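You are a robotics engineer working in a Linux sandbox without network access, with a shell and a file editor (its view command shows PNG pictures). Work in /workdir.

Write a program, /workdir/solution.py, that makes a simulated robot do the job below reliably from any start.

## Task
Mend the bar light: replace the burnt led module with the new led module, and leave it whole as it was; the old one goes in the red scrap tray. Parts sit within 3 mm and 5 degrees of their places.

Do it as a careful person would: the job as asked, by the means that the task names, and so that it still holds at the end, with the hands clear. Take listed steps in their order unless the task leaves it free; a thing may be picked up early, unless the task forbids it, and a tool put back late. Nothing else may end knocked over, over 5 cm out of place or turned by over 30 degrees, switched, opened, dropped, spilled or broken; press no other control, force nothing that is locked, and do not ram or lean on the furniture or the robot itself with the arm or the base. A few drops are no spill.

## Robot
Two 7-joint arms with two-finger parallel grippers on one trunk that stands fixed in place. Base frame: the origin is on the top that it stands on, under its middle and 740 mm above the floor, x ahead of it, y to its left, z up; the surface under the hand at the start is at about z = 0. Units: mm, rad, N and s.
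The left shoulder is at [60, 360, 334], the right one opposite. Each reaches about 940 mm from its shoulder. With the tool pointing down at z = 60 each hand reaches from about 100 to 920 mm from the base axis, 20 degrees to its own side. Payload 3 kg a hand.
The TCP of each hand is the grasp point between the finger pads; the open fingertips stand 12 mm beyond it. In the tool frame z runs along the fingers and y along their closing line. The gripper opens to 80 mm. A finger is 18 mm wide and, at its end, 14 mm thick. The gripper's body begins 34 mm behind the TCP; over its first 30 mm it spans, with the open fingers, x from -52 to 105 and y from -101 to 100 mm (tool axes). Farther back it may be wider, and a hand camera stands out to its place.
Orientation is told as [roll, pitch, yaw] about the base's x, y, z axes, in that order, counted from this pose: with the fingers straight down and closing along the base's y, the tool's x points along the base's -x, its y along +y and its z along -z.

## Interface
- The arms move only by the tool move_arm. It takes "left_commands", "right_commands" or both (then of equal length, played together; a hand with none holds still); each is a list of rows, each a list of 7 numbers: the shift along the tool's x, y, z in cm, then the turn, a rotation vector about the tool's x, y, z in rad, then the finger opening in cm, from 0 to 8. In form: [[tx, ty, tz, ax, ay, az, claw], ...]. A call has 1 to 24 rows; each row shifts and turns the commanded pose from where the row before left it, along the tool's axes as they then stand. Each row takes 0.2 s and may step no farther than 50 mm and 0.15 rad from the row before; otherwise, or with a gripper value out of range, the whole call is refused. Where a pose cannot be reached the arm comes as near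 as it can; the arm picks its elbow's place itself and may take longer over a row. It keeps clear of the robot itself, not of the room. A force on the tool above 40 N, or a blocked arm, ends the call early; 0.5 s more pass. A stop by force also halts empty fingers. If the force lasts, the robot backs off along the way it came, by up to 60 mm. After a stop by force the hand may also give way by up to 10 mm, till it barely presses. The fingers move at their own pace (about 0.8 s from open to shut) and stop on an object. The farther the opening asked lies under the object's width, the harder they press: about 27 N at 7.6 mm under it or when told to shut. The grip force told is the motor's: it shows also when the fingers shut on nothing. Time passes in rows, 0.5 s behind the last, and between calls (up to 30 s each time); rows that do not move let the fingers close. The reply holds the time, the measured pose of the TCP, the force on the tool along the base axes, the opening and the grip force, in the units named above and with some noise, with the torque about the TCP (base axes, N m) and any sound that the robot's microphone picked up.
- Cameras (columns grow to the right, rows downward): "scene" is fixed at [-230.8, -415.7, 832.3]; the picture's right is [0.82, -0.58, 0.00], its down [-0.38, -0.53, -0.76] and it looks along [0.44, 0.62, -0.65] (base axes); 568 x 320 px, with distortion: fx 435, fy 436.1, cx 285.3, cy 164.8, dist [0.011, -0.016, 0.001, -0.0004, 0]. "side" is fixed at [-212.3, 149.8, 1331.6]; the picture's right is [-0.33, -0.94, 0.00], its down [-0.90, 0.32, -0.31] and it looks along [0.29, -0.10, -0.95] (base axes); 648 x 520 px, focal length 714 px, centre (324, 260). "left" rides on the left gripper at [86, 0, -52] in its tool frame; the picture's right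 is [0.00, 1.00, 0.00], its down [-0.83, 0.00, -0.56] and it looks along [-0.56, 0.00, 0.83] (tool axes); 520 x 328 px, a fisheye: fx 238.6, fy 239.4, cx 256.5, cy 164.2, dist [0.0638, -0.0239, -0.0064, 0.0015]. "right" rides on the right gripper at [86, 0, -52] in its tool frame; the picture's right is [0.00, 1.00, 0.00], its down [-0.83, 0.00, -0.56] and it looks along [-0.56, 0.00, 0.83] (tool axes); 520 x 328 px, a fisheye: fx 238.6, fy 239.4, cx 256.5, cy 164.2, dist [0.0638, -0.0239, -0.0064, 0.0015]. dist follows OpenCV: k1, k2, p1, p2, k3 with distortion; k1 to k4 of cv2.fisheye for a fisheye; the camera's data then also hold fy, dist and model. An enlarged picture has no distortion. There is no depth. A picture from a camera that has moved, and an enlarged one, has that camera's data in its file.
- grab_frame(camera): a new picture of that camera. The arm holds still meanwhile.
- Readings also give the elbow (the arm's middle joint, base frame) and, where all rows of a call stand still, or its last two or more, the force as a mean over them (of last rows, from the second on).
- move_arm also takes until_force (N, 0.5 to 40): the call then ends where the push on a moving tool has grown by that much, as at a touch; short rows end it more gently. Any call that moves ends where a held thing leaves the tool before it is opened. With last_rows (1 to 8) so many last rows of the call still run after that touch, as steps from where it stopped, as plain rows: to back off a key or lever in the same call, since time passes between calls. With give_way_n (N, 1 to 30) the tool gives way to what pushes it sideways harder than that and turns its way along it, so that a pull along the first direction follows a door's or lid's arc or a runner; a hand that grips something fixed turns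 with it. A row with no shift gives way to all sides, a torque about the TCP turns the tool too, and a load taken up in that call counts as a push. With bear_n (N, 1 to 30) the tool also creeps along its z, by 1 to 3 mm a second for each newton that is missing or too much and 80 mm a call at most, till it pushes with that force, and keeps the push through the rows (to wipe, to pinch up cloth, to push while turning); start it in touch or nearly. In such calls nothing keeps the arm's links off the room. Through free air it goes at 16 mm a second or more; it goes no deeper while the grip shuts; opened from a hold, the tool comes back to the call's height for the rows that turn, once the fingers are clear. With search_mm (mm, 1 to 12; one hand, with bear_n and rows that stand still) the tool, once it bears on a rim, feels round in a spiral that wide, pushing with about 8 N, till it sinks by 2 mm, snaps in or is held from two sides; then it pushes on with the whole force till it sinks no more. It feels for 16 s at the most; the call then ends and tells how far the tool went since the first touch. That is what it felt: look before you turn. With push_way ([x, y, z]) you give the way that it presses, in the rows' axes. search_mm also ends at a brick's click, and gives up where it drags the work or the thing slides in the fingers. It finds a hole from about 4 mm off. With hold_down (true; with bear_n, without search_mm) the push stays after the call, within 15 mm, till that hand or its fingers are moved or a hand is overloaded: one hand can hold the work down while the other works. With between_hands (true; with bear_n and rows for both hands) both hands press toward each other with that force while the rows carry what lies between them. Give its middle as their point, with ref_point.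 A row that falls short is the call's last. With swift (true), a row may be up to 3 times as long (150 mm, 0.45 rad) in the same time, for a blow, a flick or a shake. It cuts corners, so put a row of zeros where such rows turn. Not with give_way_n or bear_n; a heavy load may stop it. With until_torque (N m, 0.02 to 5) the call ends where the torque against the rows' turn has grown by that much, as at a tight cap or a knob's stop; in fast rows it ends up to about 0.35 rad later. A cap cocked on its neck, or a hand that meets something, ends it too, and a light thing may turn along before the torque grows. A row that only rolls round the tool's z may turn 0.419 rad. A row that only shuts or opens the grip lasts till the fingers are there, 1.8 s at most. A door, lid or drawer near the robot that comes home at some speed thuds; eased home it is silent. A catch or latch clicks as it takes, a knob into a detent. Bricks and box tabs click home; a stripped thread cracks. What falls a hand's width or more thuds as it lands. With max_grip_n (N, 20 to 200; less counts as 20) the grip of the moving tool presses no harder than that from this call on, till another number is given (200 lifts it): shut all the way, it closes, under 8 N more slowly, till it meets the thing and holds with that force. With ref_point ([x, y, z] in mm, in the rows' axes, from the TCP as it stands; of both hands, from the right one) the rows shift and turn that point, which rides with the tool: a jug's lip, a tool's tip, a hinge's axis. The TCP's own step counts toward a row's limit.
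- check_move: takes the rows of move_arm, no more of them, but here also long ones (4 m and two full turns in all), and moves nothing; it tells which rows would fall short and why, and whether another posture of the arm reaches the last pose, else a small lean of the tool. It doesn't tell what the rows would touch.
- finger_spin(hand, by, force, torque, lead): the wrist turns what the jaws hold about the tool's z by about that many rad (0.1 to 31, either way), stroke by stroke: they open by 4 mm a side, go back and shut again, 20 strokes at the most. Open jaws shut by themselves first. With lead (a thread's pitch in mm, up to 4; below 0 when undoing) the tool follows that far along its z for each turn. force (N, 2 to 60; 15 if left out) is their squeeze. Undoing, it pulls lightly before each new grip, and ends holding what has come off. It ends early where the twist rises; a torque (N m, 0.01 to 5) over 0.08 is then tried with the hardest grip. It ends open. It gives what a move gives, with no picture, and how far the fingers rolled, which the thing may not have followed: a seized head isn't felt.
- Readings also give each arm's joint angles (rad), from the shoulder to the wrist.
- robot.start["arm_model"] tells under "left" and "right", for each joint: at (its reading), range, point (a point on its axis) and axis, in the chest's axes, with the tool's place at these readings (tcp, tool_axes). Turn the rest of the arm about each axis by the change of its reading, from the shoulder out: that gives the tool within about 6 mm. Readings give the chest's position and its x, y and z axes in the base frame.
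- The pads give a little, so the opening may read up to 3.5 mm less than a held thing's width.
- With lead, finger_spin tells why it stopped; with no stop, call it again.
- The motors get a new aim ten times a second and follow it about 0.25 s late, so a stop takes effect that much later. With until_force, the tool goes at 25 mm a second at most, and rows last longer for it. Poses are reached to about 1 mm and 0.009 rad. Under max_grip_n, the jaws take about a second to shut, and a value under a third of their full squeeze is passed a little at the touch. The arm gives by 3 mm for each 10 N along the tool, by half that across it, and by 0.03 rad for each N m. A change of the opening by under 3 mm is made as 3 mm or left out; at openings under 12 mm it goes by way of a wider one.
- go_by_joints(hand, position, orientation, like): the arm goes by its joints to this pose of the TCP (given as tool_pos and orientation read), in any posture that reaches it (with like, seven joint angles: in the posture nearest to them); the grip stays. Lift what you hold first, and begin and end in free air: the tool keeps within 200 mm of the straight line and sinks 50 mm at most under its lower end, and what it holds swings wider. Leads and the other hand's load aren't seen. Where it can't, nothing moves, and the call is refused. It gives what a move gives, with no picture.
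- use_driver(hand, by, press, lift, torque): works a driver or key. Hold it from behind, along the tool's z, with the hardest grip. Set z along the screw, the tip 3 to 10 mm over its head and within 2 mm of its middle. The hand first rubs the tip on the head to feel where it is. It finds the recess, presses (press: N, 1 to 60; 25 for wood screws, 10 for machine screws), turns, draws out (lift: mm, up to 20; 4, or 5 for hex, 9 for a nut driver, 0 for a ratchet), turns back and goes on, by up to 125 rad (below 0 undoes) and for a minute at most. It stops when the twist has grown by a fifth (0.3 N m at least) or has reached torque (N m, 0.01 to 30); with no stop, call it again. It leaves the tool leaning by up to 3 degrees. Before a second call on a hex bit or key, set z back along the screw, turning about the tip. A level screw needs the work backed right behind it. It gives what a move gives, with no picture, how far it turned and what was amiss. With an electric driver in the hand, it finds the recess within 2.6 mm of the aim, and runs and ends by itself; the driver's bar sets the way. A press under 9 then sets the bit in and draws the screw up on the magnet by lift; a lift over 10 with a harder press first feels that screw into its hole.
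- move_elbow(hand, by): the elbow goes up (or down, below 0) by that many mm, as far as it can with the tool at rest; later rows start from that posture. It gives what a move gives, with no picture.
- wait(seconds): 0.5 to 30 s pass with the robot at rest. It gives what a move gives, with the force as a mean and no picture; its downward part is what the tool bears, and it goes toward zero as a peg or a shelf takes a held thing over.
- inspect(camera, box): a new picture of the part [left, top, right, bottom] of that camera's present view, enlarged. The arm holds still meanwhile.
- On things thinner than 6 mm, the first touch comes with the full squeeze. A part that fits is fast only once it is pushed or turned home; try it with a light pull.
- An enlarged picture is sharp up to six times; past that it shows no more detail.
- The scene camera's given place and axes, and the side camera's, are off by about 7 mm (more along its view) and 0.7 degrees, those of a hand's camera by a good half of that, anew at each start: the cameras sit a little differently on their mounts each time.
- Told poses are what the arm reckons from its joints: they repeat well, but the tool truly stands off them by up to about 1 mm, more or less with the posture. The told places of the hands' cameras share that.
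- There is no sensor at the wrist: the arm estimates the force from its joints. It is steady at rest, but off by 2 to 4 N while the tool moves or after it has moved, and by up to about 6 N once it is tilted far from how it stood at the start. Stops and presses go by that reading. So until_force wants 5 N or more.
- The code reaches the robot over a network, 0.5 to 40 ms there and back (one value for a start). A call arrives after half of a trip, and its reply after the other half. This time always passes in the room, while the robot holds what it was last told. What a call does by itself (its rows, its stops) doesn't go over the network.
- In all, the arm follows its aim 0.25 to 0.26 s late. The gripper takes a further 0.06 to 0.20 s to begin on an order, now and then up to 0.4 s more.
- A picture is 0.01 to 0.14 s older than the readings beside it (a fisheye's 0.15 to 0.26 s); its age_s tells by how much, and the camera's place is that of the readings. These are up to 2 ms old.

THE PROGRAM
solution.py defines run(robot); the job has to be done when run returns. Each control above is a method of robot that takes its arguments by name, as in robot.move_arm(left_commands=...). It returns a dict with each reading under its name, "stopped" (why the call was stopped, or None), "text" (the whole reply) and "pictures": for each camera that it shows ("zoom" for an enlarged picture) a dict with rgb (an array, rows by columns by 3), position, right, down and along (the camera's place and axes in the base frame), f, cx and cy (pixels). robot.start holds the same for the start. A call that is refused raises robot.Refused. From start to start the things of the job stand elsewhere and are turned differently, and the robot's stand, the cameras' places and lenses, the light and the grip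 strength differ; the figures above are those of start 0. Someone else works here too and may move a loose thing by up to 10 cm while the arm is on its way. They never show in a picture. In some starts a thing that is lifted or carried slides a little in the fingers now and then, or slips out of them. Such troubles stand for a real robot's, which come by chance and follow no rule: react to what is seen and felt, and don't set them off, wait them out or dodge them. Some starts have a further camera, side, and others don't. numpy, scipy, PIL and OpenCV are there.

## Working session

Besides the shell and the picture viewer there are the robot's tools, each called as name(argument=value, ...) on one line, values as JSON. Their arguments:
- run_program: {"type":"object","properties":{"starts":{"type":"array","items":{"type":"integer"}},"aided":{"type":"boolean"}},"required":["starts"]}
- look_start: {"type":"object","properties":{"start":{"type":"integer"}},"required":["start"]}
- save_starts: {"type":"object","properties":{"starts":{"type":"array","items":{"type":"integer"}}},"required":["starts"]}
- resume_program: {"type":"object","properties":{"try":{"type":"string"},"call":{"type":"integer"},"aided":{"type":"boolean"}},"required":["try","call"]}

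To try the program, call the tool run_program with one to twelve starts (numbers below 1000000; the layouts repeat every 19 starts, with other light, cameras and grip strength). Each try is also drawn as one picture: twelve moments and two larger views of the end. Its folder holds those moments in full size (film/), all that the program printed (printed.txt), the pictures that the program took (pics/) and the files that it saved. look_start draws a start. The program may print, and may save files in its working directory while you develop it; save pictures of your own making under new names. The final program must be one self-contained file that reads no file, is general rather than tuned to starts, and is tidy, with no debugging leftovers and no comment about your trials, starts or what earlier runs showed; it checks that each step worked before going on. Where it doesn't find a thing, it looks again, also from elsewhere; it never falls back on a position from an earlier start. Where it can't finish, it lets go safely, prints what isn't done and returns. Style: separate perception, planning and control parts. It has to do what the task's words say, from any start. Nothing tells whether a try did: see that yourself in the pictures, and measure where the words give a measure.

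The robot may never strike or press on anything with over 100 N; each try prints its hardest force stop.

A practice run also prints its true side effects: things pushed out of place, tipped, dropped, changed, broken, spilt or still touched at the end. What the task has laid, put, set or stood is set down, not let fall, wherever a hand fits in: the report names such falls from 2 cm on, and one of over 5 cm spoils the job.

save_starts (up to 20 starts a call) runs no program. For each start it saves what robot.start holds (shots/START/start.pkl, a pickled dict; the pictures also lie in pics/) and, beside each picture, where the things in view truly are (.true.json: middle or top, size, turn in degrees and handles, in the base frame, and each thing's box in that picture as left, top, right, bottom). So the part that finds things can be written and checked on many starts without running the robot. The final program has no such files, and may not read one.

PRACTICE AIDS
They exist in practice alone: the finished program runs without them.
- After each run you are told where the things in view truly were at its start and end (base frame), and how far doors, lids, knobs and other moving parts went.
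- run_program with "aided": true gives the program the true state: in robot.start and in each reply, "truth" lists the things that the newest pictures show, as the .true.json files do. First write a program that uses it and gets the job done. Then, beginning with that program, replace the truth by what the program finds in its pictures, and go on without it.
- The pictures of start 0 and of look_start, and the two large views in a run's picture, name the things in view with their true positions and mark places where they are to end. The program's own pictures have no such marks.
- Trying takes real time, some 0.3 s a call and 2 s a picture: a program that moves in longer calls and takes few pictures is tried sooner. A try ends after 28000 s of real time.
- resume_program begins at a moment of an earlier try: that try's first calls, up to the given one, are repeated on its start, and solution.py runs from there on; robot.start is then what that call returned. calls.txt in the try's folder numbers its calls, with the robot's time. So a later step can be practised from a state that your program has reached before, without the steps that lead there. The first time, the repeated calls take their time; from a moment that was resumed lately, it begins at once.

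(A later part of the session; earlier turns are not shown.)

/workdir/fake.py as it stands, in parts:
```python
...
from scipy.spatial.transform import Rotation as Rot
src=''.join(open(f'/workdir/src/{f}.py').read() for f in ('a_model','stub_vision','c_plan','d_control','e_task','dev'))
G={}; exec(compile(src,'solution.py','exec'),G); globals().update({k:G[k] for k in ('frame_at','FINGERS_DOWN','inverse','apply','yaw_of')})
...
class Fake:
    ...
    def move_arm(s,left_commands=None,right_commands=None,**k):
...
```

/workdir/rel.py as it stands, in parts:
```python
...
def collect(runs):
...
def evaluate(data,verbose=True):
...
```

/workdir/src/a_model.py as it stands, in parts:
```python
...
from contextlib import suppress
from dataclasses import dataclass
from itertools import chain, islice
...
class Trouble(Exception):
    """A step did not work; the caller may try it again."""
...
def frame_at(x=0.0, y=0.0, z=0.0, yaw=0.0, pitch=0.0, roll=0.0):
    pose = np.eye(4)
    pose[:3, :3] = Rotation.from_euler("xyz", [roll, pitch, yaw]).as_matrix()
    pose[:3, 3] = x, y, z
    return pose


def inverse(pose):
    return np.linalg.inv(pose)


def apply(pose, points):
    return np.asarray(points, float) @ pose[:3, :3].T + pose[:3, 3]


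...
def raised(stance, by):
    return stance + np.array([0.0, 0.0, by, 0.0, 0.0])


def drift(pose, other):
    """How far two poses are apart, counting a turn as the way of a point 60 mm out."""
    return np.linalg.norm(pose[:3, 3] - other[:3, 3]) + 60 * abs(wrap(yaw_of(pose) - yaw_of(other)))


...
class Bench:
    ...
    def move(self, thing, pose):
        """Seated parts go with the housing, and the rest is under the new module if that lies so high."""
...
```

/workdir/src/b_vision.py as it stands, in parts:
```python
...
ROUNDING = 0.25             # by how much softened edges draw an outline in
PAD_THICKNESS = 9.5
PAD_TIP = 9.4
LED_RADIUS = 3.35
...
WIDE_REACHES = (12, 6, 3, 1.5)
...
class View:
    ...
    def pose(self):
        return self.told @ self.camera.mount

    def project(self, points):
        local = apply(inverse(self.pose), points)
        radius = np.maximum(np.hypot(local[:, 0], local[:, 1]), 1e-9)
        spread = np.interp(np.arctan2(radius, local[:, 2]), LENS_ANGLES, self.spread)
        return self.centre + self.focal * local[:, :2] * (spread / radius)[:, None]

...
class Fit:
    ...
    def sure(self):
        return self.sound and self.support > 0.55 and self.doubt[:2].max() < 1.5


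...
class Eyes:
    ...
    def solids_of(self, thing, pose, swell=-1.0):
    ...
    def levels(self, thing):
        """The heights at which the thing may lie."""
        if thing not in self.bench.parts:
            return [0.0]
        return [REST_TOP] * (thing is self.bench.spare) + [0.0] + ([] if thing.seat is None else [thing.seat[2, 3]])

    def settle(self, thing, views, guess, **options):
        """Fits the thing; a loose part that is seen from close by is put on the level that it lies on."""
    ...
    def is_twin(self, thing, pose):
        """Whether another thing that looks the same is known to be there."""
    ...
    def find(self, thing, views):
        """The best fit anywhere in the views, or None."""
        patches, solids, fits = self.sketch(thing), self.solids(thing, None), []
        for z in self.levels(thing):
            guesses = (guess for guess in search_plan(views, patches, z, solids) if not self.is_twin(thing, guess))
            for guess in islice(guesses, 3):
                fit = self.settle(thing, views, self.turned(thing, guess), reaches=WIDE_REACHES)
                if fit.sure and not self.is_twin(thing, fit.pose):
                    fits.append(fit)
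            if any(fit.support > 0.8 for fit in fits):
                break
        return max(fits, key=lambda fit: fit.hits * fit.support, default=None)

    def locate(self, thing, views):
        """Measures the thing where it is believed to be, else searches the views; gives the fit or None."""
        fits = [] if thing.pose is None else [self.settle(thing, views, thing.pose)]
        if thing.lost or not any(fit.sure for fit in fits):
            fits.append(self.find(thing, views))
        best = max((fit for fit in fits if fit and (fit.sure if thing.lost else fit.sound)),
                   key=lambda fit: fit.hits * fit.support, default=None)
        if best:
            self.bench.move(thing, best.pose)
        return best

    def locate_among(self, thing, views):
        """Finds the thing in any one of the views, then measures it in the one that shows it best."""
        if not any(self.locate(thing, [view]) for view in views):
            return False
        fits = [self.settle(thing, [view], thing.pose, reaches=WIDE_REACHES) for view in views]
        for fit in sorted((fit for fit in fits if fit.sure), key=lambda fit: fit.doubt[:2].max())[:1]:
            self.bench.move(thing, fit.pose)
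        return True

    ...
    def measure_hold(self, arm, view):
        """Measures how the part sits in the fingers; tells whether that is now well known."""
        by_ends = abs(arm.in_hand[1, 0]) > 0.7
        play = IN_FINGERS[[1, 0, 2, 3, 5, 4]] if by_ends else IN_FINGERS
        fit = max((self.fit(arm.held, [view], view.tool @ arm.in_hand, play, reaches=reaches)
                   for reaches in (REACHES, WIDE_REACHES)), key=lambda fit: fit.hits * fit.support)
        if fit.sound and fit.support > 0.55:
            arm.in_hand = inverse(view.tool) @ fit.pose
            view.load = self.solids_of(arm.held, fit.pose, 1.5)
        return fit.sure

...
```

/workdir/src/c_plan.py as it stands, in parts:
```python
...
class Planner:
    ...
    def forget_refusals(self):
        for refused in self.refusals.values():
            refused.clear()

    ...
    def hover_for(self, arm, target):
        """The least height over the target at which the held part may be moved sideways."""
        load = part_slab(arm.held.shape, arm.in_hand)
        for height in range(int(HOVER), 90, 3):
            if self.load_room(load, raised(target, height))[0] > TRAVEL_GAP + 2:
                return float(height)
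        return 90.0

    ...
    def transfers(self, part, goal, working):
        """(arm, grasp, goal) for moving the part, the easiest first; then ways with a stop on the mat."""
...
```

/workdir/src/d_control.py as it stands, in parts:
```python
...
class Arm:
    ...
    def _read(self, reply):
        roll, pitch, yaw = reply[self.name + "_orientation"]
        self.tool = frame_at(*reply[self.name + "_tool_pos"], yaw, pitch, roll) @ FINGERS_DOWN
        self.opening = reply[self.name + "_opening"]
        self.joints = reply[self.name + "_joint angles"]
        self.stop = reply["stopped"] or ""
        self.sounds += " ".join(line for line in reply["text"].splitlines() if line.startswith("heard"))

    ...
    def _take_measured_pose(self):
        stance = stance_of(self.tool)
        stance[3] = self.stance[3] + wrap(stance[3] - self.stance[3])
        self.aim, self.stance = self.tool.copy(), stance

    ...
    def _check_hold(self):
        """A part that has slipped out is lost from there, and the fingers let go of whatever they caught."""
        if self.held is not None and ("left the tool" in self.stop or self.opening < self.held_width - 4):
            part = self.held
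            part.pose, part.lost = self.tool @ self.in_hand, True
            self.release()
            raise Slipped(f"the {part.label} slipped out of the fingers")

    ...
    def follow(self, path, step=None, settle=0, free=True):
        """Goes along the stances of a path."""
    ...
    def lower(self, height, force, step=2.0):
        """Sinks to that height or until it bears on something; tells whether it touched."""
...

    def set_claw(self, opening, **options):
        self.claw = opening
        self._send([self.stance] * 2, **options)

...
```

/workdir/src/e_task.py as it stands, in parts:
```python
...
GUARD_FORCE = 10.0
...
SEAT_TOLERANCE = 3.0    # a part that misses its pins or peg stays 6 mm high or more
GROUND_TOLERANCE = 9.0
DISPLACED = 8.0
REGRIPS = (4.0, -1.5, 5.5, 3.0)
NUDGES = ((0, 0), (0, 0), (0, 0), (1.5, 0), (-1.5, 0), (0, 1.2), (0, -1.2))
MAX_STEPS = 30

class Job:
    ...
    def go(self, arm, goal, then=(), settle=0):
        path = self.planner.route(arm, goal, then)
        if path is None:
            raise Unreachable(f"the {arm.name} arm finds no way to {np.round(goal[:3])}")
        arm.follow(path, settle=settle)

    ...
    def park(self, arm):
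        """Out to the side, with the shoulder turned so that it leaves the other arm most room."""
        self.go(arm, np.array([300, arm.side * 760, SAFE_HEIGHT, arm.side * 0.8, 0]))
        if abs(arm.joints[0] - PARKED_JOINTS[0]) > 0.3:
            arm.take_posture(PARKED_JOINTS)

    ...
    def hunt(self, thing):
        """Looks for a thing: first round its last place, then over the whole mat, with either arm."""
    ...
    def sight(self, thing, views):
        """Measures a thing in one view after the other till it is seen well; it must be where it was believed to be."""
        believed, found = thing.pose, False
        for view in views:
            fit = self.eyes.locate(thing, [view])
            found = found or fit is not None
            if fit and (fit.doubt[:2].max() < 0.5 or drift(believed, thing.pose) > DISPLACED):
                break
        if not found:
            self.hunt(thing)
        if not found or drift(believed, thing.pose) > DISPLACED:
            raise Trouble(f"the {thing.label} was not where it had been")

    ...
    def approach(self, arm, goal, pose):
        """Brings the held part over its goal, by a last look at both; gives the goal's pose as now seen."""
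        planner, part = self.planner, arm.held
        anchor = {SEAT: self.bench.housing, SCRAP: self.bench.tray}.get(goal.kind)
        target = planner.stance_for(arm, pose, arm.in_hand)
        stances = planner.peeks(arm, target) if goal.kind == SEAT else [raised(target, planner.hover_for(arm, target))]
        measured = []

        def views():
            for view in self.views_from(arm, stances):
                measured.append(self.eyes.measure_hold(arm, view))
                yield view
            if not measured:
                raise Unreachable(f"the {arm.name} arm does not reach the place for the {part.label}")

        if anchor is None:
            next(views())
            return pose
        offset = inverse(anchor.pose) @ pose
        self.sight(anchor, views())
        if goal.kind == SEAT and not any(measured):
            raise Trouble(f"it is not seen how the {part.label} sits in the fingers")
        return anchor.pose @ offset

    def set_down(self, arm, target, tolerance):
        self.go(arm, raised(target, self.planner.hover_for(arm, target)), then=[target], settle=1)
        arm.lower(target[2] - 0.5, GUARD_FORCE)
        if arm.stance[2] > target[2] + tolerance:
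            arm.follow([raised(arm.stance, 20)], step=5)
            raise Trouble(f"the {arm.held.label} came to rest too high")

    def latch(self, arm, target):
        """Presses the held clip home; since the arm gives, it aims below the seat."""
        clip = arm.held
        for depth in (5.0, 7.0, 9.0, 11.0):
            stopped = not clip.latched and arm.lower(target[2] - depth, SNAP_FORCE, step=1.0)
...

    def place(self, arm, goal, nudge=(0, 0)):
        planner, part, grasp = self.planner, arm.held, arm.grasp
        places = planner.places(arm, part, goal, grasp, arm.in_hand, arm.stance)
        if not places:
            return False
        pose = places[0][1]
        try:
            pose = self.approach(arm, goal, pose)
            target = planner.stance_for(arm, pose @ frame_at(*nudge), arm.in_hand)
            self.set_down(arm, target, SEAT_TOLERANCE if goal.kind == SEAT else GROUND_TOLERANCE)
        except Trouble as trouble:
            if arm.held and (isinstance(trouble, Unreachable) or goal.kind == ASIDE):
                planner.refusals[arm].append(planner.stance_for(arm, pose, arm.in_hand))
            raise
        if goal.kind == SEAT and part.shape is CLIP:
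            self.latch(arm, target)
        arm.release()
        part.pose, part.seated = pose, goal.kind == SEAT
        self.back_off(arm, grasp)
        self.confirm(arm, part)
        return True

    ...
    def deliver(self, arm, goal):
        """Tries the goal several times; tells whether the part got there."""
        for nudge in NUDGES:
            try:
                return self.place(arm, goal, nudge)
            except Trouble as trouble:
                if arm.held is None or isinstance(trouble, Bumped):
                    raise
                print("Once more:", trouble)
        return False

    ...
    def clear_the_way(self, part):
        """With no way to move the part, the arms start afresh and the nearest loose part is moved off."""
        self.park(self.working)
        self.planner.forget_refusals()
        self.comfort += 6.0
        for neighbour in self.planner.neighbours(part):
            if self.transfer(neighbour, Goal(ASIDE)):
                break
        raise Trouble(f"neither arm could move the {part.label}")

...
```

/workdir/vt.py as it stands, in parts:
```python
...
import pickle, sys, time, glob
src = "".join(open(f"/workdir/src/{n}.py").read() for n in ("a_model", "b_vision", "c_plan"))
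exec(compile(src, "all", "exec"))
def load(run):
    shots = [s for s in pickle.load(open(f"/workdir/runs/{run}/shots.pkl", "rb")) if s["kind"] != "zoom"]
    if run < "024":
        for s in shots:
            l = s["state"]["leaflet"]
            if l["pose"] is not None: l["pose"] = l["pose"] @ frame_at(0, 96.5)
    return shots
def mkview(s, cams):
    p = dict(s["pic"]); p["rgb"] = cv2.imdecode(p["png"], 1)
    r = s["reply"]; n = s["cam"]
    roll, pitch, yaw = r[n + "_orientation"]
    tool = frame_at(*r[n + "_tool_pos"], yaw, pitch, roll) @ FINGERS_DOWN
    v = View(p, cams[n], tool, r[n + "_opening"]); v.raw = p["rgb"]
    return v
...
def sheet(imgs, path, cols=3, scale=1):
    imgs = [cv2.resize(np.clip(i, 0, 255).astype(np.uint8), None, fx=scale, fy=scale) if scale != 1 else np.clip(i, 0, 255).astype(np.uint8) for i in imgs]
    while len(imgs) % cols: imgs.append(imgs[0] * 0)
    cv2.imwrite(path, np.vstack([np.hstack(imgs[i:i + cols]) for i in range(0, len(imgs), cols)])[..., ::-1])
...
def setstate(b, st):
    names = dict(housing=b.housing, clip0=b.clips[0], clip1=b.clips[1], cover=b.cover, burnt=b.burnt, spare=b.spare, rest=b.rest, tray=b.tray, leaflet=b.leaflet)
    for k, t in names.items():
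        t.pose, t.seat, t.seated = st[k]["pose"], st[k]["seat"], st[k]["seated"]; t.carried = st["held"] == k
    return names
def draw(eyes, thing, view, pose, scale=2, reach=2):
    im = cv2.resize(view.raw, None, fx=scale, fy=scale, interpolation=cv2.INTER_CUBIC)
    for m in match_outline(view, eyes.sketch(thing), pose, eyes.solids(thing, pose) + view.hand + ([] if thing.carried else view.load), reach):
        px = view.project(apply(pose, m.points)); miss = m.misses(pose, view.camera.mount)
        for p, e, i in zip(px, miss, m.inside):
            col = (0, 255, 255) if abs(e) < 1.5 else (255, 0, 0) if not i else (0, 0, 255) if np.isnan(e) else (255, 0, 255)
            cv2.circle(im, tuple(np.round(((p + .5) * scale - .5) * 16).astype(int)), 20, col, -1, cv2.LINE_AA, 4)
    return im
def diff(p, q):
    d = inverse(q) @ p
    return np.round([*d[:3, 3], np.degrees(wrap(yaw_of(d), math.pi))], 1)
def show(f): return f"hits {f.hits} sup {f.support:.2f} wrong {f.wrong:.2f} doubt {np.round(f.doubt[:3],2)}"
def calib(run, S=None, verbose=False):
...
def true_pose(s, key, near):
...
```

```bash
cd /workdir && python3 - <<'E'
def sub(p, a, b):
    s=open(p).read(); assert s.count(a)==1, (p, a, s.count(a)); open(p,'w').write(s.replace(a,b))
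C='src/d_control.py'; T='src/e_task.py'; V='src/b_vision.py'
sub(C,'''    def set_claw(self, opening, **options):''','''    def feel_in(self, force, radius):
        """Bears the held part straight down and feels round till it sinks."""
        rows = {self.name + "_commands": [[0.0] * 6 + [self.claw / 10]] * 2}
        self._read(self.robot.move_arm(**rows, bear_n=force, search_mm=radius, push_way=(-self.tool[2, :3]).tolist()))
        self._take_measured_pose()
        self._check_hold()

    def set_claw(self, opening, **options):''')
sub(T,'''NUDGES = ((0, 0), (0, 0), (0, 0), (1.5, 0), (-1.5, 0), (0, 1.2), (0, -1.2))
''','''SEARCH_RADIUS = 4.0
PLACING_TRIES = 5
''')
sub(T,'''    def set_down(self, arm, target, tolerance):
        self.go(arm, raised(target, self.planner.hover_for(arm, target)), then=[target], settle=1)
        arm.lower(target[2] - 0.5, GUARD_FORCE)
        if arm.stance[2] > target[2] + tolerance:
            arm.follow([raised(arm.stance, 20)], step=5)
            raise Trouble(f"the {arm.held.label} came to rest too high")

    def latch(self, arm, target):
        """Presses the held clip home; since the arm gives, it aims below the seat."""
        clip = arm.held
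''','''    def set_down(self, arm, target, seating):
        """Lowers the held part; if it catches on the way into its seat, the hand feels for the way in."""
        self.go(arm, raised(target, self.planner.hover_for(arm, target)), then=[target], settle=1)
        highest = target[2] + (SEAT_TOLERANCE if seating else GROUND_TOLERANCE)
        arm.lower(target[2] - 0.5, GUARD_FORCE)
        if seating and arm.stance[2] > highest:
            arm.lower(target[2] - 0.5, GUARD_FORCE)
        if seating and arm.stance[2] > highest:
            arm.feel_in(GUARD_FORCE, SEARCH_RADIUS)
        if arm.stance[2] > highest:
            arm.follow([raised(arm.stance, 20)], step=5)
            raise Trouble(f"the {arm.held.label} came to rest too high")

    def latch(self, arm, height):
        """Presses the held clip home; since the arm gives, it aims below the seat."""
        clip, target = arm.held, raised(arm.stance, height - arm.stance[2])
''')
sub(T,'''    def place(self, arm, goal, nudge=(0, 0)):''','''    def place(self, arm, goal):''')
sub(T,'''pose @ frame_at(*nudge), arm.in_hand)
            self.set_down(arm, target, SEAT_TOLERANCE if goal.kind == SEAT else GROUND_TOLERANCE)''','''pose, arm.in_hand)
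            self.set_down(arm, target, goal.kind == SEAT)''')
sub(T,"self.latch(arm, target)","self.latch(arm, target[2])")
sub(T,'''        for nudge in NUDGES:
            try:
                return self.place(arm, goal, nudge)''','''        for _ in range(PLACING_TRIES):
            try:
                return self.place(arm, goal)''')
sub(T,'''        """Measures a thing in one view after the other till it is seen well; it must be where it was believed to be."""
        believed, found = thing.pose, False
        for view in views:
            fit = self.eyes.locate(thing, [view])
            found = found or fit is not None
            if fit and (fit.doubt[:2].max() < 0.5 or drift(believed, thing.pose) > DISPLACED):
                break
        if not found:
            self.hunt(thing)
        if not found or drift(believed, thing.pose) > DISPLACED:
''','''        """Adds one view to the other till a thing is well measured; it must be where it was believed to be."""
        believed, showing = thing.pose, []
        for view in views:
            fit = self.eyes.locate(thing, showing + [view])
            if fit:
                showing.append(view)
                if fit.doubt[:2].max() < 0.5 or drift(believed, thing.pose) > DISPLACED:
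                    break
        if not showing:
            self.hunt(thing)
        if not showing or drift(believed, thing.pose) > DISPLACED:
''')
sub(T,'''        """With no way to move the part, the arms start afresh and the nearest loose part is moved off."""
        self.park(self.working)
        self.planner.forget_refusals()
        self.comfort += 6.0
''','''        """With no way to move the part, the arms start afresh, and the nearest loose part is moved off."""
        self.park(self.working)
        self.planner.forget_refusals()
        if not part.seated:
            self.hunt(part)
        if next(self.planner.transfers(part, goal, self.working), None) is None:
            self.comfort += 6.0
''') if False else None
sub(V,'''        fits = [] if thing.pose is None else [self.settle(thing, views, thing.pose)]
''','''        fits = [] if thing.pose is None else [self.settle(thing, views, thing.pose).held_to(thing.pose)]
''')
sub(V,'''        return self.sound and self.support > 0.55 and self.doubt[:2].max() < 1.5
''','''        return self.sound and self.support > 0.55 and self.doubt[:2].max() < VAGUE

    def held_to(self, pose):
        """The same fit, but left at the given pose along an axis that the views tell little about."""
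        back = apply(inverse(self.pose), pose[:3, 3])[:2] * (self.doubt[:2] >= VAGUE)
        return replace(self, pose=self.pose @ frame_at(*back))
''')
sub(V,"PAD_THICKNESS = 9.5\n","VAGUE = 1.5                 # a measure with more doubt than this is not relied on\nPAD_THICKNESS = 9.5\n")
sub('src/a_model.py',"from dataclasses import dataclass","from dataclasses import dataclass, replace")
sub(V,'''        """Measures how the part sits in the fingers; tells whether that is now well known."""''','''        """Measures how the part sits in the fingers; tells whether it was seen there."""''')
sub(V,'''        if fit.sound and fit.support > 0.55:
            arm.in_hand = inverse(view.tool) @ fit.pose
            view.load = self.solids_of(arm.held, fit.pose, 1.5)
        return fit.sure''','''        if not fit.sound or fit.support <= 0.55:
            return False
        arm.in_hand = inverse(view.tool) @ fit.pose
        view.load = self.solids_of(arm.held, fit.pose, 1.5)
        return True''')
sub(V,'''        """Finds the thing in any one of the views, then measures it in the one that shows it best."""
        if not any(self.locate(thing, [view]) for view in views):
            return False
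        fits = [self.settle(thing, [view], thing.pose, reaches=WIDE_REACHES) for view in views]
        for fit in sorted((fit for fit in fits if fit.sure), key=lambda fit: fit.doubt[:2].max())[:1]:
            self.bench.move(thing, fit.pose)
        return True''','''        """Finds the thing in any one of the views, then measures it in all that show it well."""
        if not any(self.locate(thing, [view]) for view in views):
            return False
        showing = [view for view in views if self.settle(thing, [view], thing.pose, reaches=WIDE_REACHES).sure]
        fit = self.settle(thing, showing, thing.pose, reaches=WIDE_REACHES) if showing else None
        if fit and fit.sure:
            self.bench.move(thing, fit.pose)
        return True''')
sub(T,'''        self.comfort += 6.0
        for neighbour''','''        self.comfort += 6.0
        part.lost = not part.seated
        for neighbour''')
sub(T,'''the arms start afresh and the nearest loose part is moved off."""''','''the arms start afresh, its nearest neighbour goes and it is looked at anew."""''')
E
cat > /tmp/t20.py <<'E'
exec(open('/workdir/vt.py').read())
import os
for run in [os.path.basename(p) for a in sys.argv[1:] for p in sorted(glob.glob(f"runs/{a}*"))]:
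    S=load(run); eyes,_=calib(run,S); b=eyes.bench
    first=next(i for i,s in enumerate(S) if "grip" in s["stack"])
    names=setstate(b,S[first]["state"]); old={k:names[k].pose for k in ("tray","spare")}
    b.tray.pose=b.spare.pose=b.rest.pose=None
    ss=[s for s in S[:first] if s["cam"]=="left"]+[s for s in S[:first] if s["cam"]=="right"]
    seen=[mkview(s,eyes.cameras) for s in ss]; out=run
    for k in ("tray","spare"):
        t0=time.time(); ok=eyes.locate_among(names[k],seen)
        tp=next(p for s in ss for p in [true_pose(s,k,old[k])] if p is not None and np.hypot(*(p-old[k])[:2,3])<30)
        out+=f" {k} {ok} new {diff(names[k].pose,tp) if ok else ''} old {diff(old[k],tp)} {time.time()-t0:.1f}s"
    print(out)
E
timeout 550 python3 /tmp/t20.py 024 025
```

```text
024_start19 tray True new [1.4 0.9 0.  0.4] old [ 1.2  2.2  0.  -0.2] 1.3s spare True new [ 0.7  0.4  0.  -0.3] old [ 0.7  0.5  0.  -0.5] 3.0s
024_start23 tray True new [-1.6 -0.7  0.   0.5] old [-1.4  1.8  0.   0.4] 1.4s spare True new [-0.3  0.5  0.  -0.1] old [-0.3  0.4  0.   0.1] 2.1s
024_start27 tray True new [1.8 4.1 0.  0.2] old [ 2.7  3.1  0.  -0.6] 1.1s spare True new [-0.7 -0.9  0.   0.2] old [  1.9   0.7 -12.    0.5] 2.9s
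024_start30 tray True new [-0.5  1.1  0.   0.1] old [1.4 1.4 0.  0.3] 1.3s spare True new [-1.1 -0.9  0.   0.6] old [-1.3 -0.9  0.   0.5] 3.1s
024_start32 tray True new [ 1.4 -0.4  0.  -0. ] old [ 2.3 -0.2  0.  -0.2] 1.3s spare True new [  5.8  -8.7 -12.    0.5] old [ 1.1 -2.1  0.   0.2] 2.5s
024_start33 tray True new [-0.9  2.   0.  -0.4] old [-0.4  0.3  0.  -0.6] 1.3s spare True new [-1.1  0.5  0.  -0.2] old [-0.6  0.7  0.  -0. ] 3.7s
025_start20 tray True new [-0.7  1.1  0.   0.3] old [-1.1  2.2  0.  -0.1] 1.9s spare True new [ 0.5 -0.4  0.   0.4] old [ 0.2 -0.3  0.  -0.1] 2.6s
025_start22 tray True new [0.2 1.3 0.  0.7] old [ 2.8  2.5  0.  -0. ] 1.3s spare True new [-0.5 -0.1  0.   0. ] old [-0.6 -0.2  0.  -0.1] 2.4s
025_start28 tray True new [-0.2  3.1  0.   0.6] old [-0.9  4.4  0.   0.5] 1.1s spare True new [ 1.  -0.8  0.   0.6] old [-0.1 -2.   0.   0.6] 2.0s
025_start29 tray True new [1.8 1.8 0.  0.6] old [ 2.9  3.   0.  -0.3] 1.2s spare True new [ 0.4 -1.3  0.  -0.3] old [ 0.2 -2.   0.  -0. ] 4.8s
025_start34 tray True new [-0.5 -1.3  0.   0.6] old [ 0.5 -1.1  0.   0.6] 1.2s spare True new [ 11.3  -7.5 -12.    0.3] old [  3.1  -4.7 -12.    0.2] 2.9s
025_start35 tray True new [0.  3.6 0.  0.4] old [0.  4.1 0.  0.4] 1.2s spare True new [-0.4  0.5  0.   0.6] old [-1.3  1.   0.   0.3] 2.1s
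025_start37 tray True new [-1.1  1.5  0.  -0.2] old [ 1.2  1.5  0.  -0.2] 1.4s spare True new [-0.6 -0.9  0.   0.7] old [ -3.3  -6.1 -12.   -0. ] 3.0s
```

```bash
cd /workdir && cat > /tmp/t21.py <<'E'
exec(open('/workdir/vt.py').read())
tiles=[]
for run in sys.argv[1:]:
    S=load(run); eyes,_=calib(run,S); b=eyes.bench
    first=next(i for i,s in enumerate(S) if "grip" in s["stack"])
    names=setstate(b,S[first]["state"]); old=b.spare.pose; b.spare.pose=b.rest.pose=None
    ss=[s for s in S[:first] if s["cam"]=="left"]+[s for s in S[:first] if s["cam"]=="right"]
    seen=[mkview(s,eyes.cameras) for s in ss]
    tp=next(p for s in ss for p in [true_pose(s,"spare",old)] if p is not None and np.hypot(*(p-old)[:2,3])<30)
    for s,v in zip(ss,seen):
        f=eyes.find(b.spare,[v]); g=eyes.fit(b.spare,[v],tp,ON_LEVEL); h=eyes.fit(b.spare,[v],tp,ANY_HEIGHT)
        print(run,s["n"],s["cam"],"find",f and (show(f),diff(f.pose,tp)),"| at truth",show(g),"| any",h.doubt[2].round(2),diff(h.pose,tp))
        if g.hits>12:
            px=v.project(tp[None,:3,3])[0]; im=draw(eyes,b.spare,v,g.pose,4); x,y=(px*4).astype(int); im=np.pad(im,((150,150),(150,150),(0,0))); tiles.append(im[y:y+300,x:x+300])
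sheet(tiles,"/workdir/v/a.png",5,1)
E
python3 /tmp/t21.py 024_start32 025_start34
```

```text
024_start32 29 left find ('hits 79 sup 0.76 wrong 0.18 doubt [0.42 0.57 0.  ]', array([  5.8,  -8.6, -12. ,   0.6])) | at truth hits 75 sup 0.72 wrong 0.03 doubt [0.41 0.44 0.  ] | any 5.53 [  7.8 -11.5 -17.2   0.5]
024_start32 32 left find None | at truth hits 0 sup 0.00 wrong 1.00 doubt [10. 10.  0.] | any 8.0 [-0.  0.  0.  0.]
024_start32 35 left find None | at truth hits 0 sup 0.00 wrong 1.00 doubt [10. 10.  0.] | any 8.0 [-0.  0.  0.  0.]
024_start32 38 left find None | at truth hits 66 sup 0.63 wrong 0.47 doubt [0.75 0.24 0.  ] | any 2.08 [ 1.  -2.5 -0.5  0.4]
024_start32 41 left find None | at truth hits 0 sup 0.00 wrong 1.00 doubt [10. 10.  0.] | any 8.0 [-0.  0.  0.  0.]
024_start32 44 left find None | at truth hits 0 sup 0.00 wrong 1.00 doubt [10. 10.  0.] | any 8.0 [-0.  0.  0.  0.]
024_start32 7 right find None | at truth hits 55 sup 0.53 wrong 0.80 doubt [3.01 0.55 0.  ] | any 6.53 [-7.9 -1.5 -3.4 -1.4]
024_start32 10 right find ('hits 15 sup 0.83 wrong 0.00 doubt [0.52 0.72 0.  ]', array([358.6,  44.7, -12. ,  81. ])) | at truth hits 46 sup 0.44 wrong 0.80 doubt [1.32 0.37 0.  ] | any 7.65 [-9.9 -0.3 -4.9 -0.2]
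024_start32 13 right find ('hits 23 sup 0.70 wrong 0.20 doubt [0.4  0.41 0.  ]', array([359.1,  44.6, -12. ,  81.1])) | at truth hits 12 sup 0.92 wrong 0.00 doubt [1.29 2.09 0.  ] | any 5.52 [ 2.  -0.1 -1.9 -0.3]
024_start32 16 right find None | at truth hits 78 sup 0.75 wrong 0.35 doubt [0.76 0.27 0.  ] | any 2.1 [-0.6 -0.3 -3.1 -0.3]
024_start32 19 right find None | at truth hits 0 sup 0.00 wrong 1.00 doubt [10. 10.  0.] | any 8.0 [-0.  0.  0.  0.]
024_start32 22 right find None | at truth hits 0 sup 0.00 wrong 1.00 doubt [10. 10.  0.] | any 8.0 [-0.  0.  0.  0.]
025_start34 30 left find ('hits 93 sup 0.89 wrong 0.00 doubt [0.45 0.46 0.  ]', array([ 11.3,  -7.5, -12. ,   0.3])) | at truth hits 82 sup 0.79 wrong 0.00 doubt [0.42 0.42 0.  ] | any 6.45 [ 18.8 -12.9 -23.4   0.5]
025_start34 33 left find ('hits 51 sup 1.00 wrong 0.00 doubt [0.31 0.42 0.  ]', array([ 0.5, -2.9,  0. , -0. ])) | at truth hits 51 sup 1.00 wrong 0.00 doubt [0.31 0.42 0.  ] | any 5.3 [ 0.5 -2.6 -2.4 -0. ]
025_start34 36 left find ('hits 104 sup 1.00 wrong 0.00 doubt [0.23 0.17 0.  ]', array([ 0.6, -1.2,  0. ,  0.3])) | at truth hits 104 sup 1.00 wrong 0.00 doubt [0.23 0.17 0.  ] | any 2.36 [-1.6 -1.9 -6.3  0.3]
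025_start34 39 left find ('hits 87 sup 0.84 wrong 0.00 doubt [0.42 0.43 0.  ]', array([ 1.7, -2.6,  0. , -0.4])) | at truth hits 88 sup 0.85 wrong 0.00 doubt [0.42 0.43 0.  ] | any 7.18 [-16.2  11.  -26.1  -0. ]
025_start34 42 left find ('hits 97 sup 0.93 wrong 0.00 doubt [0.31 0.22 0.  ]', array([ 1.1, -1.4,  0. ,  0. ])) | at truth hits 97 sup 0.93 wrong 0.00 doubt [0.31 0.22 0.  ] | any 4.92 [-3.3 -2.4 -9.3 -0. ]
025_start34 45 left find ('hits 104 sup 1.00 wrong 0.00 doubt [0.26 0.25 0.  ]', array([ 0.8, -1.8,  0. ,  0.2])) | at truth hits 104 sup 1.00 wrong 0.00 doubt [0.26 0.25 0.  ] | any 3.82 [ 2.3 -3.6 -7.4  0.1]
025_start34 8 right find None | at truth hits 54 sup 0.52 wrong 0.80 doubt [3.11 0.49 0.  ] | any 4.73 [-3.1  1.8 -1.3 -0.2]
025_start34 11 right find ('hits 70 sup 0.67 wrong 0.17 doubt [0.66 0.34 0.  ]', array([ 1.8,  1.6,  0. , -0.4])) | at truth hits 70 sup 0.67 wrong 0.18 doubt [0.68 0.34 0.  ] | any 6.69 [-25.4   8.9 -26.6  -0. ]
025_start34 14 right find ('hits 91 sup 0.88 wrong 0.00 doubt [0.3  0.28 0.  ]', array([ 1.9,  1.4,  0. , -0.1])) | at truth hits 92 sup 0.88 wrong 0.00 doubt [0.3  0.28 0.  ] | any 3.38 [-4.1  5.5 -8.9 -0.3]
025_start34 17 right find ('hits 91 sup 0.88 wrong 0.04 doubt [0.28 0.25 0.  ]', array([ 1.3,  0.6,  0. , -0.1])) | at truth hits 91 sup 0.88 wrong 0.04 doubt [0.28 0.25 0.  ] | any 1.64 [-0.3  4.8 -3.3 -0.1]
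025_start34 20 right find ('hits 104 sup 1.00 wrong 0.00 doubt [0.17 0.16 0.  ]', array([ 1.1,  0.8,  0. , -0.3])) | at truth hits 104 sup 1.00 wrong 0.00 doubt [0.17 0.16 0.  ] | any 1.11 [-0.5  2.2 -2.3 -0.4]
025_start34 23 right find None | at truth hits 4 sup 1.00 wrong 0.00 doubt [9.99 1.65 0.  ] | any 7.98 [-0.   1.2  0.1  0.2]
```

View /workdir/v/a.png

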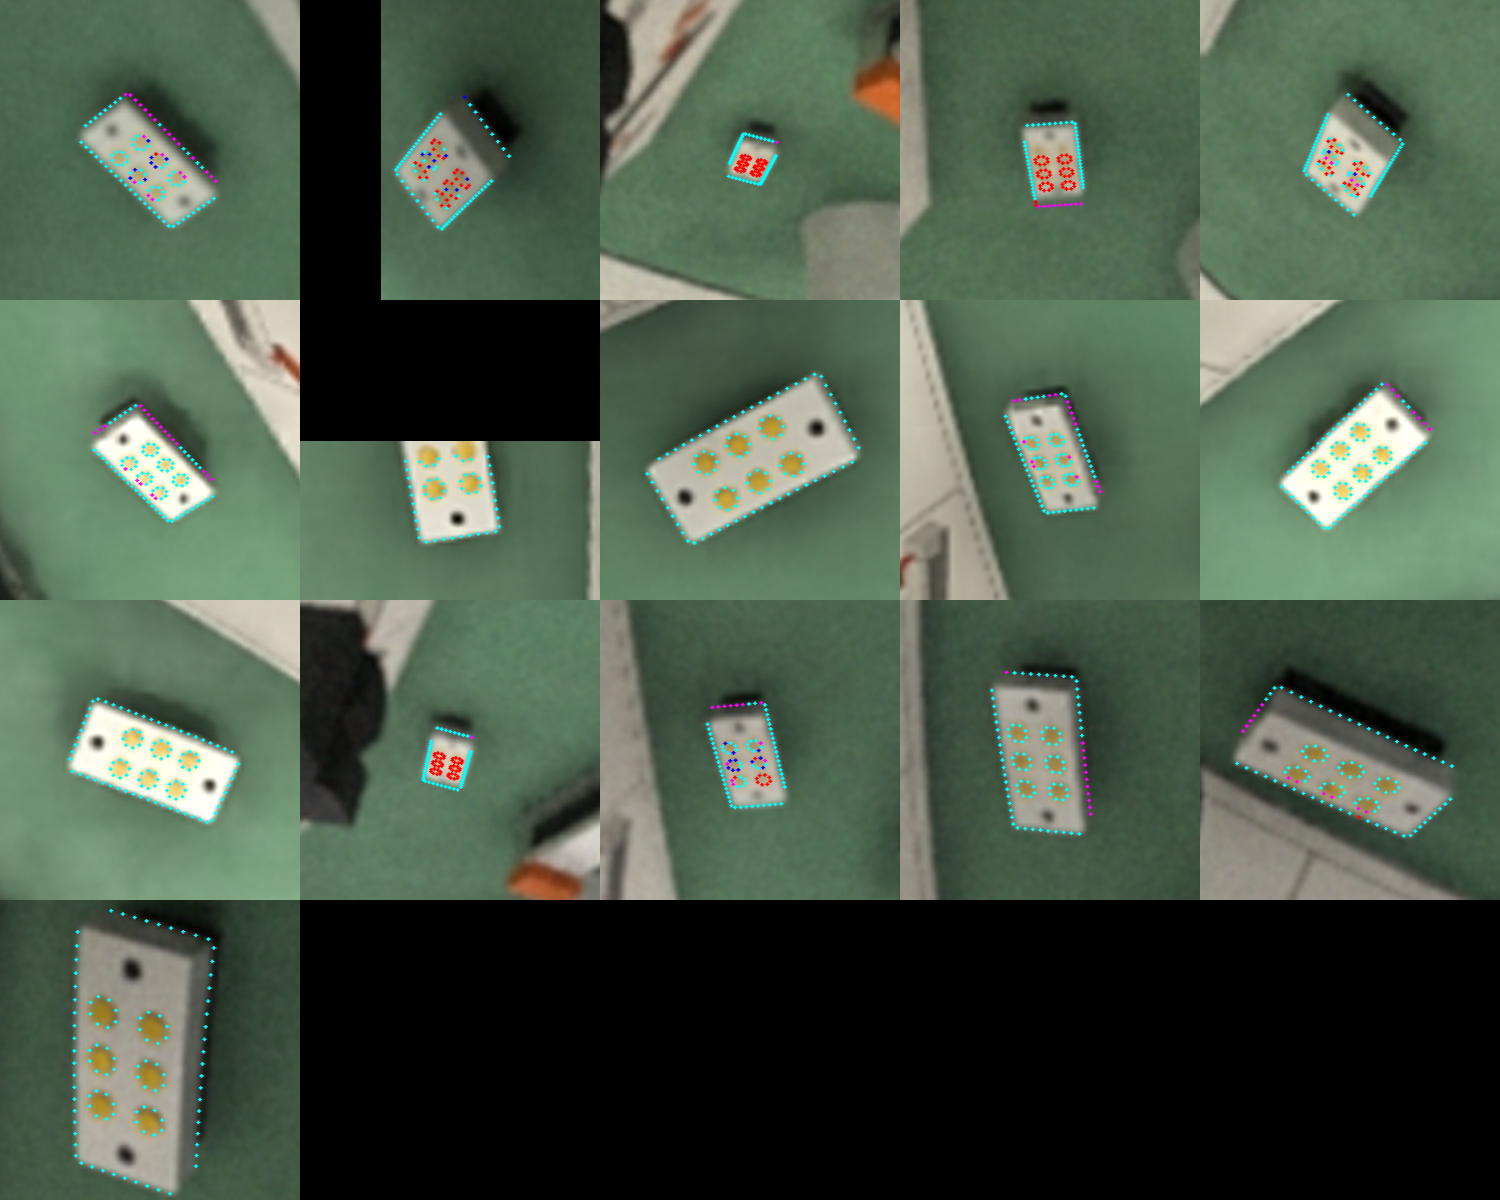

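```bash
cd /workdir && cat > /tmp/ed.py <<'E'
def sub(p, a, b):
    p='/workdir/src/'+{'M':'a_model','V':'b_vision','P':'c_plan','C':'d_control','T':'e_task','D':'dev','S':'stub_vision'}[p]+'.py'
    s=open(p).read(); assert s.count(a)==1, (p, a, s.count(a)); open(p,'w').write(s.replace(a,b))
E
python3 - <<'E'
exec(open('/tmp/ed.py').read())
sub('V','''            return [0.0]
        return [REST_TOP] *''','''            return [0.0]
        if thing.pose is None:
            return [REST_TOP]
        return [REST_TOP] *''')
sub('V','''        """The heights at which the thing may lie."""''','''        """The heights at which the thing may lie; a part that has not been seen yet waits on its rest."""''')
sub('V','''                if fit.sure and not self.is_twin(thing, fit.pose):''','''                if fit.sure and fit.hits >= FEWEST_TO_KNOW and not self.is_twin(thing, fit.pose):''')
sub('V','''PAD_THICKNESS = 9.5\n''','''FEWEST_TO_KNOW = 30         # outline points by which a thing is known again in a new place\nPAD_THICKNESS = 9.5\n''')
E
timeout 550 python3 /tmp/t20.py 024 025; cat src/stub_vision.py | head -90
```

```text
024_start19 tray True new [1.4 0.9 0.  0.4] old [ 1.2  2.2  0.  -0.2] 1.3s spare True new [ 0.7  0.4  0.  -0.3] old [ 0.7  0.5  0.  -0.5] 2.0s
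024_start23 tray True new [-1.6 -0.7  0.   0.5] old [-1.4  1.8  0.   0.4] 1.3s spare True new [-0.3  0.5  0.  -0.1] old [-0.3  0.4  0.   0.1] 2.1s
024_start27 tray True new [1.8 4.1 0.  0.2] old [ 2.7  3.1  0.  -0.6] 1.2s spare True new [-0.4 -0.5  0.   0.1] old [  1.9   0.7 -12.    0.5] 1.9s
024_start30 tray True new [-0.5  1.1  0.   0.1] old [1.4 1.4 0.  0.3] 1.3s spare True new [-1.1 -0.9  0.   0.6] old [-1.3 -0.9  0.   0.5] 2.3s
024_start32 tray True new [ 1.4 -0.4  0.  -0. ] old [ 2.3 -0.2  0.  -0.2] 1.2s spare True new [ 0.7 -1.5  0.   0.4] old [ 1.1 -2.1  0.   0.2] 1.5s
024_start33 tray True new [-0.9  2.   0.  -0.4] old [-0.4  0.3  0.  -0.6] 1.2s spare True new [-1.1  0.5  0.  -0.2] old [-0.6  0.7  0.  -0. ] 2.8s
025_start20 tray True new [-0.7  1.1  0.   0.3] old [-1.1  2.2  0.  -0.1] 1.9s spare True new [ 0.5 -0.4  0.   0.4] old [ 0.2 -0.3  0.  -0.1] 1.7s
025_start22 tray True new [0.2 1.3 0.  0.7] old [ 2.8  2.5  0.  -0. ] 1.2s spare True new [-0.5 -0.1  0.   0. ] old [-0.6 -0.2  0.  -0.1] 1.5s
025_start28 tray True new [-0.2  3.1  0.   0.6] old [-0.9  4.4  0.   0.5] 1.1s spare True new [ 1.  -0.8  0.   0.6] old [-0.1 -2.   0.   0.6] 2.0s
025_start29 tray True new [1.8 1.8 0.  0.6] old [ 2.9  3.   0.  -0.3] 1.1s spare True new [ 0.4 -1.3  0.  -0.3] old [ 0.2 -2.   0.  -0. ] 3.1s
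025_start34 tray True new [-0.5 -1.3  0.   0.6] old [ 0.5 -1.1  0.   0.6] 1.1s spare True new [ 3.3 -1.5  0.  -0.2] old [  3.1  -4.7 -12.    0.2] 2.1s
025_start35 tray True new [0.  3.6 0.  0.4] old [0.  4.1 0.  0.4] 1.1s spare True new [-0.4  0.5  0.   0.6] old [-1.3  1.   0.   0.3] 2.0s
025_start37 tray True new [-1.1  1.5  0.  -0.2] old [ 1.2  1.5  0.  -0.2] 1.3s spare True new [-0.3 -0.8  0.  -0.1] old [ -3.3  -6.1 -12.   -0. ] 1.9s


class Mat:
    """stub: bare mat = rectangle minus strangers"""
    def __init__(self, bench): pass
    def room_at(self, xy):
        r = np.minimum.reduce([xy[..., 0] - 10, 400 - xy[..., 0], 480 - abs(xy[..., 1])])
        for c, rad in (((0, 0), 60), ((40, 360), 110), ((40, -360), 110)):
            r = np.minimum(r, np.hypot(xy[..., 0] - c[0], xy[..., 1] - c[1]) - rad)
        return r
    def room_under(self, slabs):
        return self.room_at(slabs[..., :2]) - slabs[..., 4]
    def room_from_strangers(self, slabs):
        return side_gaps(slabs, np.array([500, 440, 0, 80, 220, 0.]))


class Eyes:
    def __init__(self, robot, bench, mat):
        self.robot, self.bench, self.mat = robot, bench, mat
        self.truth = {}
    def look(self, arm):
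        reply = self.robot.grab_frame(camera=arm.name)
        return reply["truth"]
    @staticmethod
    def pose(t, near=None, period=math.pi):
        yaw = math.radians(t["yaw"])
        if near is not None:
            yaw = yaw_of(near) + wrap(yaw - yaw_of(near), period)
        return frame_at(t["centre"][0], t["centre"][1], round(t["centre"][2] - t["size"][2] / 2), yaw)
    def cands(self, thing, views):
        b = self.bench
        name = {HOUSING: "bar light housing", CLIP: "end clip", COVER: "glare frame", TRAY: "red scrap tray", LEAFLET: "leaflet",
                MODULE: "burnt led module" if thing is b.burnt else "led module"}[thing.shape]
        c = [t for v in views[::-1] for t in v if t["name"] == name]
        if thing is b.spare and not thing.seated:
            c = [t for t in c if b.housing.pose is None or np.abs(apply(inverse(b.housing.pose), t["centre"])[:2] / [100, 8]).max() > 1 or t["centre"][2] > 23]
        if thing.shape is CLIP:
            other = [k for k in b.clips if k is not thing][0]
            c = [t for t in c if np.hypot(*(np.array(t["centre"][:2]) - other.pose[:2, 3])) > 12]
        if thing.pose is not None:
            c.sort(key=lambda t: np.hypot(*(np.array(t["centre"][:2]) - thing.pose[:2, 3])))
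        return c
    def locate(self, thing, views):
        b = self.bench
        c = self.cands(thing, views)
        if not c:
            return None
        t = c[0]
        if t["tilt"] > 5: print("TILTED", t)
        pose = self.pose(t, thing.pose)
        if thing is b.leaflet:
            pose = self.pose(t, frame_at(yaw=-1.57)); pose[2, 3] = 0
        b.move(thing, pose)
        return type("F", (), dict(doubt=np.zeros(6)))()
    locate_among = locate
    def calibrate(self, arm, views):
        return self.locate(self.bench.housing, views[-1:])
    def measure_hold(self, arm, view):
        part = arm.held
        part.pose = arm.tool @ arm.in_hand
        b = self.bench
        name = {CLIP: "end clip", COVER: "glare frame", MODULE: "burnt led module" if part is b.burnt else "led module"}[part.shape]
        c = sorted([t for t in view if t["name"] == name], key=lambda t: np.linalg.norm(t["centre"] - part.pose[:3, 3]))
        if not c:
            print("held not in truth"); return True
        t = c[0]
        d = inverse(arm.tool)[:3, :3] @ (np.array(t["centre"]) - apply(part.pose, [0, 0, t["size"][2] / 2]))
        if abs(d).max() > 1.3 or t["tilt"] > 0:
            print("  hold off", part.label, np.round(d, 1), "tilt", t["tilt"])
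        if abs(d).max() > 25:
            return False
        d[1] = 0; d[abs(d) < 1] = 0
        arm.in_hand = frame_at(*d) @ arm.in_hand
        return True
    def in_seat(self, part, views):
        c = self.cands(part, views) if part is not self.bench.spare else sorted([t for v in views for t in v if t["name"] == "led module"], key=lambda t: np.hypot(*(np.array(t["centre"][:2]) - part.pose[:2, 3])))
        if not c:
            print("seat not in truth"); return True
        d = np.linalg.norm(self.pose(c[0])[:3, 3] - part.pose[:3, 3])
        if d > 1.6: print("  seat off", part.label, round(d, 1))
        return d < 3.5
    def burnt_slot(self, view):
        c = [t for t in view if t["name"] == "burnt led module"]
        if c:
            slot = round(apply(inverse(self.bench.housing.pose), c[0]["centre"])[0] / 60)
            print("slot", slot)
            return slot
```

```bash
cd /workdir && cat > /tmp/t22.py <<'E'
import sys; sys.argv=sys.argv[:1]
__name__="x"
exec(open('/workdir/rel.py').read())
data=collect([os.path.basename(p) for a in ("024","025") for p in sorted(glob.glob(f"runs/{a}*"))])
data=[d for d in data if d[2]["state"]["held"].startswith("clip") and not (d[0]=="025_start35" and d[2]["n"]>223)]
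# keep at most 2 views per clip
cnt=collections.Counter(); keep=[]
for d in data:
    k=(d[0],d[2]["state"]["held"]); cnt[k]+=1
    if cnt[k]<=2: keep.append(d)
out=[d for d in keep if (d[3].tool[:2,0]@(d[2]["state"]["housing"]["pose"]@d[2]["state"][d[2]["state"]["held"]]["seat"])[:2,0])<0]
inw=[d for d in keep if not any(d is o for o in out)]
ob=box_patch
for name,rb,rc in (("now",0.25,0.25),("block0",0.0,0.25),("block-.25",-0.25,0.25),("both0",0,0)):
    def box_patch(colour,length,width,top,depth=0.0,x=0.0,rounding=0.25):
        return ob(colour,length,width,top,depth,x,rb if colour=="solid" and top==BLOCK_TOP else rc if colour=="orange" else rounding)
    print(name); evaluate(out,False); evaluate(inw,False)
E
timeout 570 python3 /tmp/t22.py; grep -n "red scrap" runs/025_start28/log.txt | sed -E 's/^([0-9]+):.*(red scrap [^;]*).*/\1 \2/' | uniq -f1
```

```text
now
clip 31 mean [ 0.21 -0.14 -0.04  1.02 -0.18  0.8  -0.04  0.06] sd [0.72 0.84 0.37 0.84 0.87 0.66 0.58 0.35]
clip 8 mean [ 0.64 -0.17 -0.18  0.29 -0.75 -0.35 -0.58 -0.23] sd [0.67 0.56 0.32 0.59 1.02 0.64 0.56 0.19]
block0
clip 31 mean [ 0.21 -0.14 -0.04  0.41 -0.15  0.2  -0.02  0.06] sd [0.72 0.84 0.37 1.08 0.85 0.89 0.59 0.35]
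clip 8 mean [ 0.64 -0.17 -0.18  0.37 -0.7  -0.26 -0.52 -0.23] sd [0.67 0.56 0.32 0.57 0.97 0.62 0.52 0.19]
block-.25
clip 31 mean [ 0.21 -0.14 -0.04 -0.09 -0.13 -0.3   0.    0.06] sd [0.72 0.84 0.37 0.97 0.87 0.77 0.61 0.35]
clip 8 mean [ 0.64 -0.17 -0.18  0.77 -0.7   0.13 -0.52 -0.23] sd [0.67 0.56 0.32 0.58 0.97 0.63 0.51 0.19]
both0
clip 31 mean [ 1.66 -0.13 -0.93  0.41 -0.15 -1.25 -0.03  0.66] sd [0.74 0.82 0.39 1.09 0.85 0.9  0.57 0.34]
clip 8 mean [ 2.05 -0.18 -1.12  0.37 -0.7  -1.68 -0.52 -0.84] sd [0.7  0.53 0.32 0.58 0.97 0.62 0.55 0.19]
7 red scrap [230.0, -190.0, 15.0] -90.0 0
180 red scrap [230.0, -188.0, 15.0] -90.0 0
```

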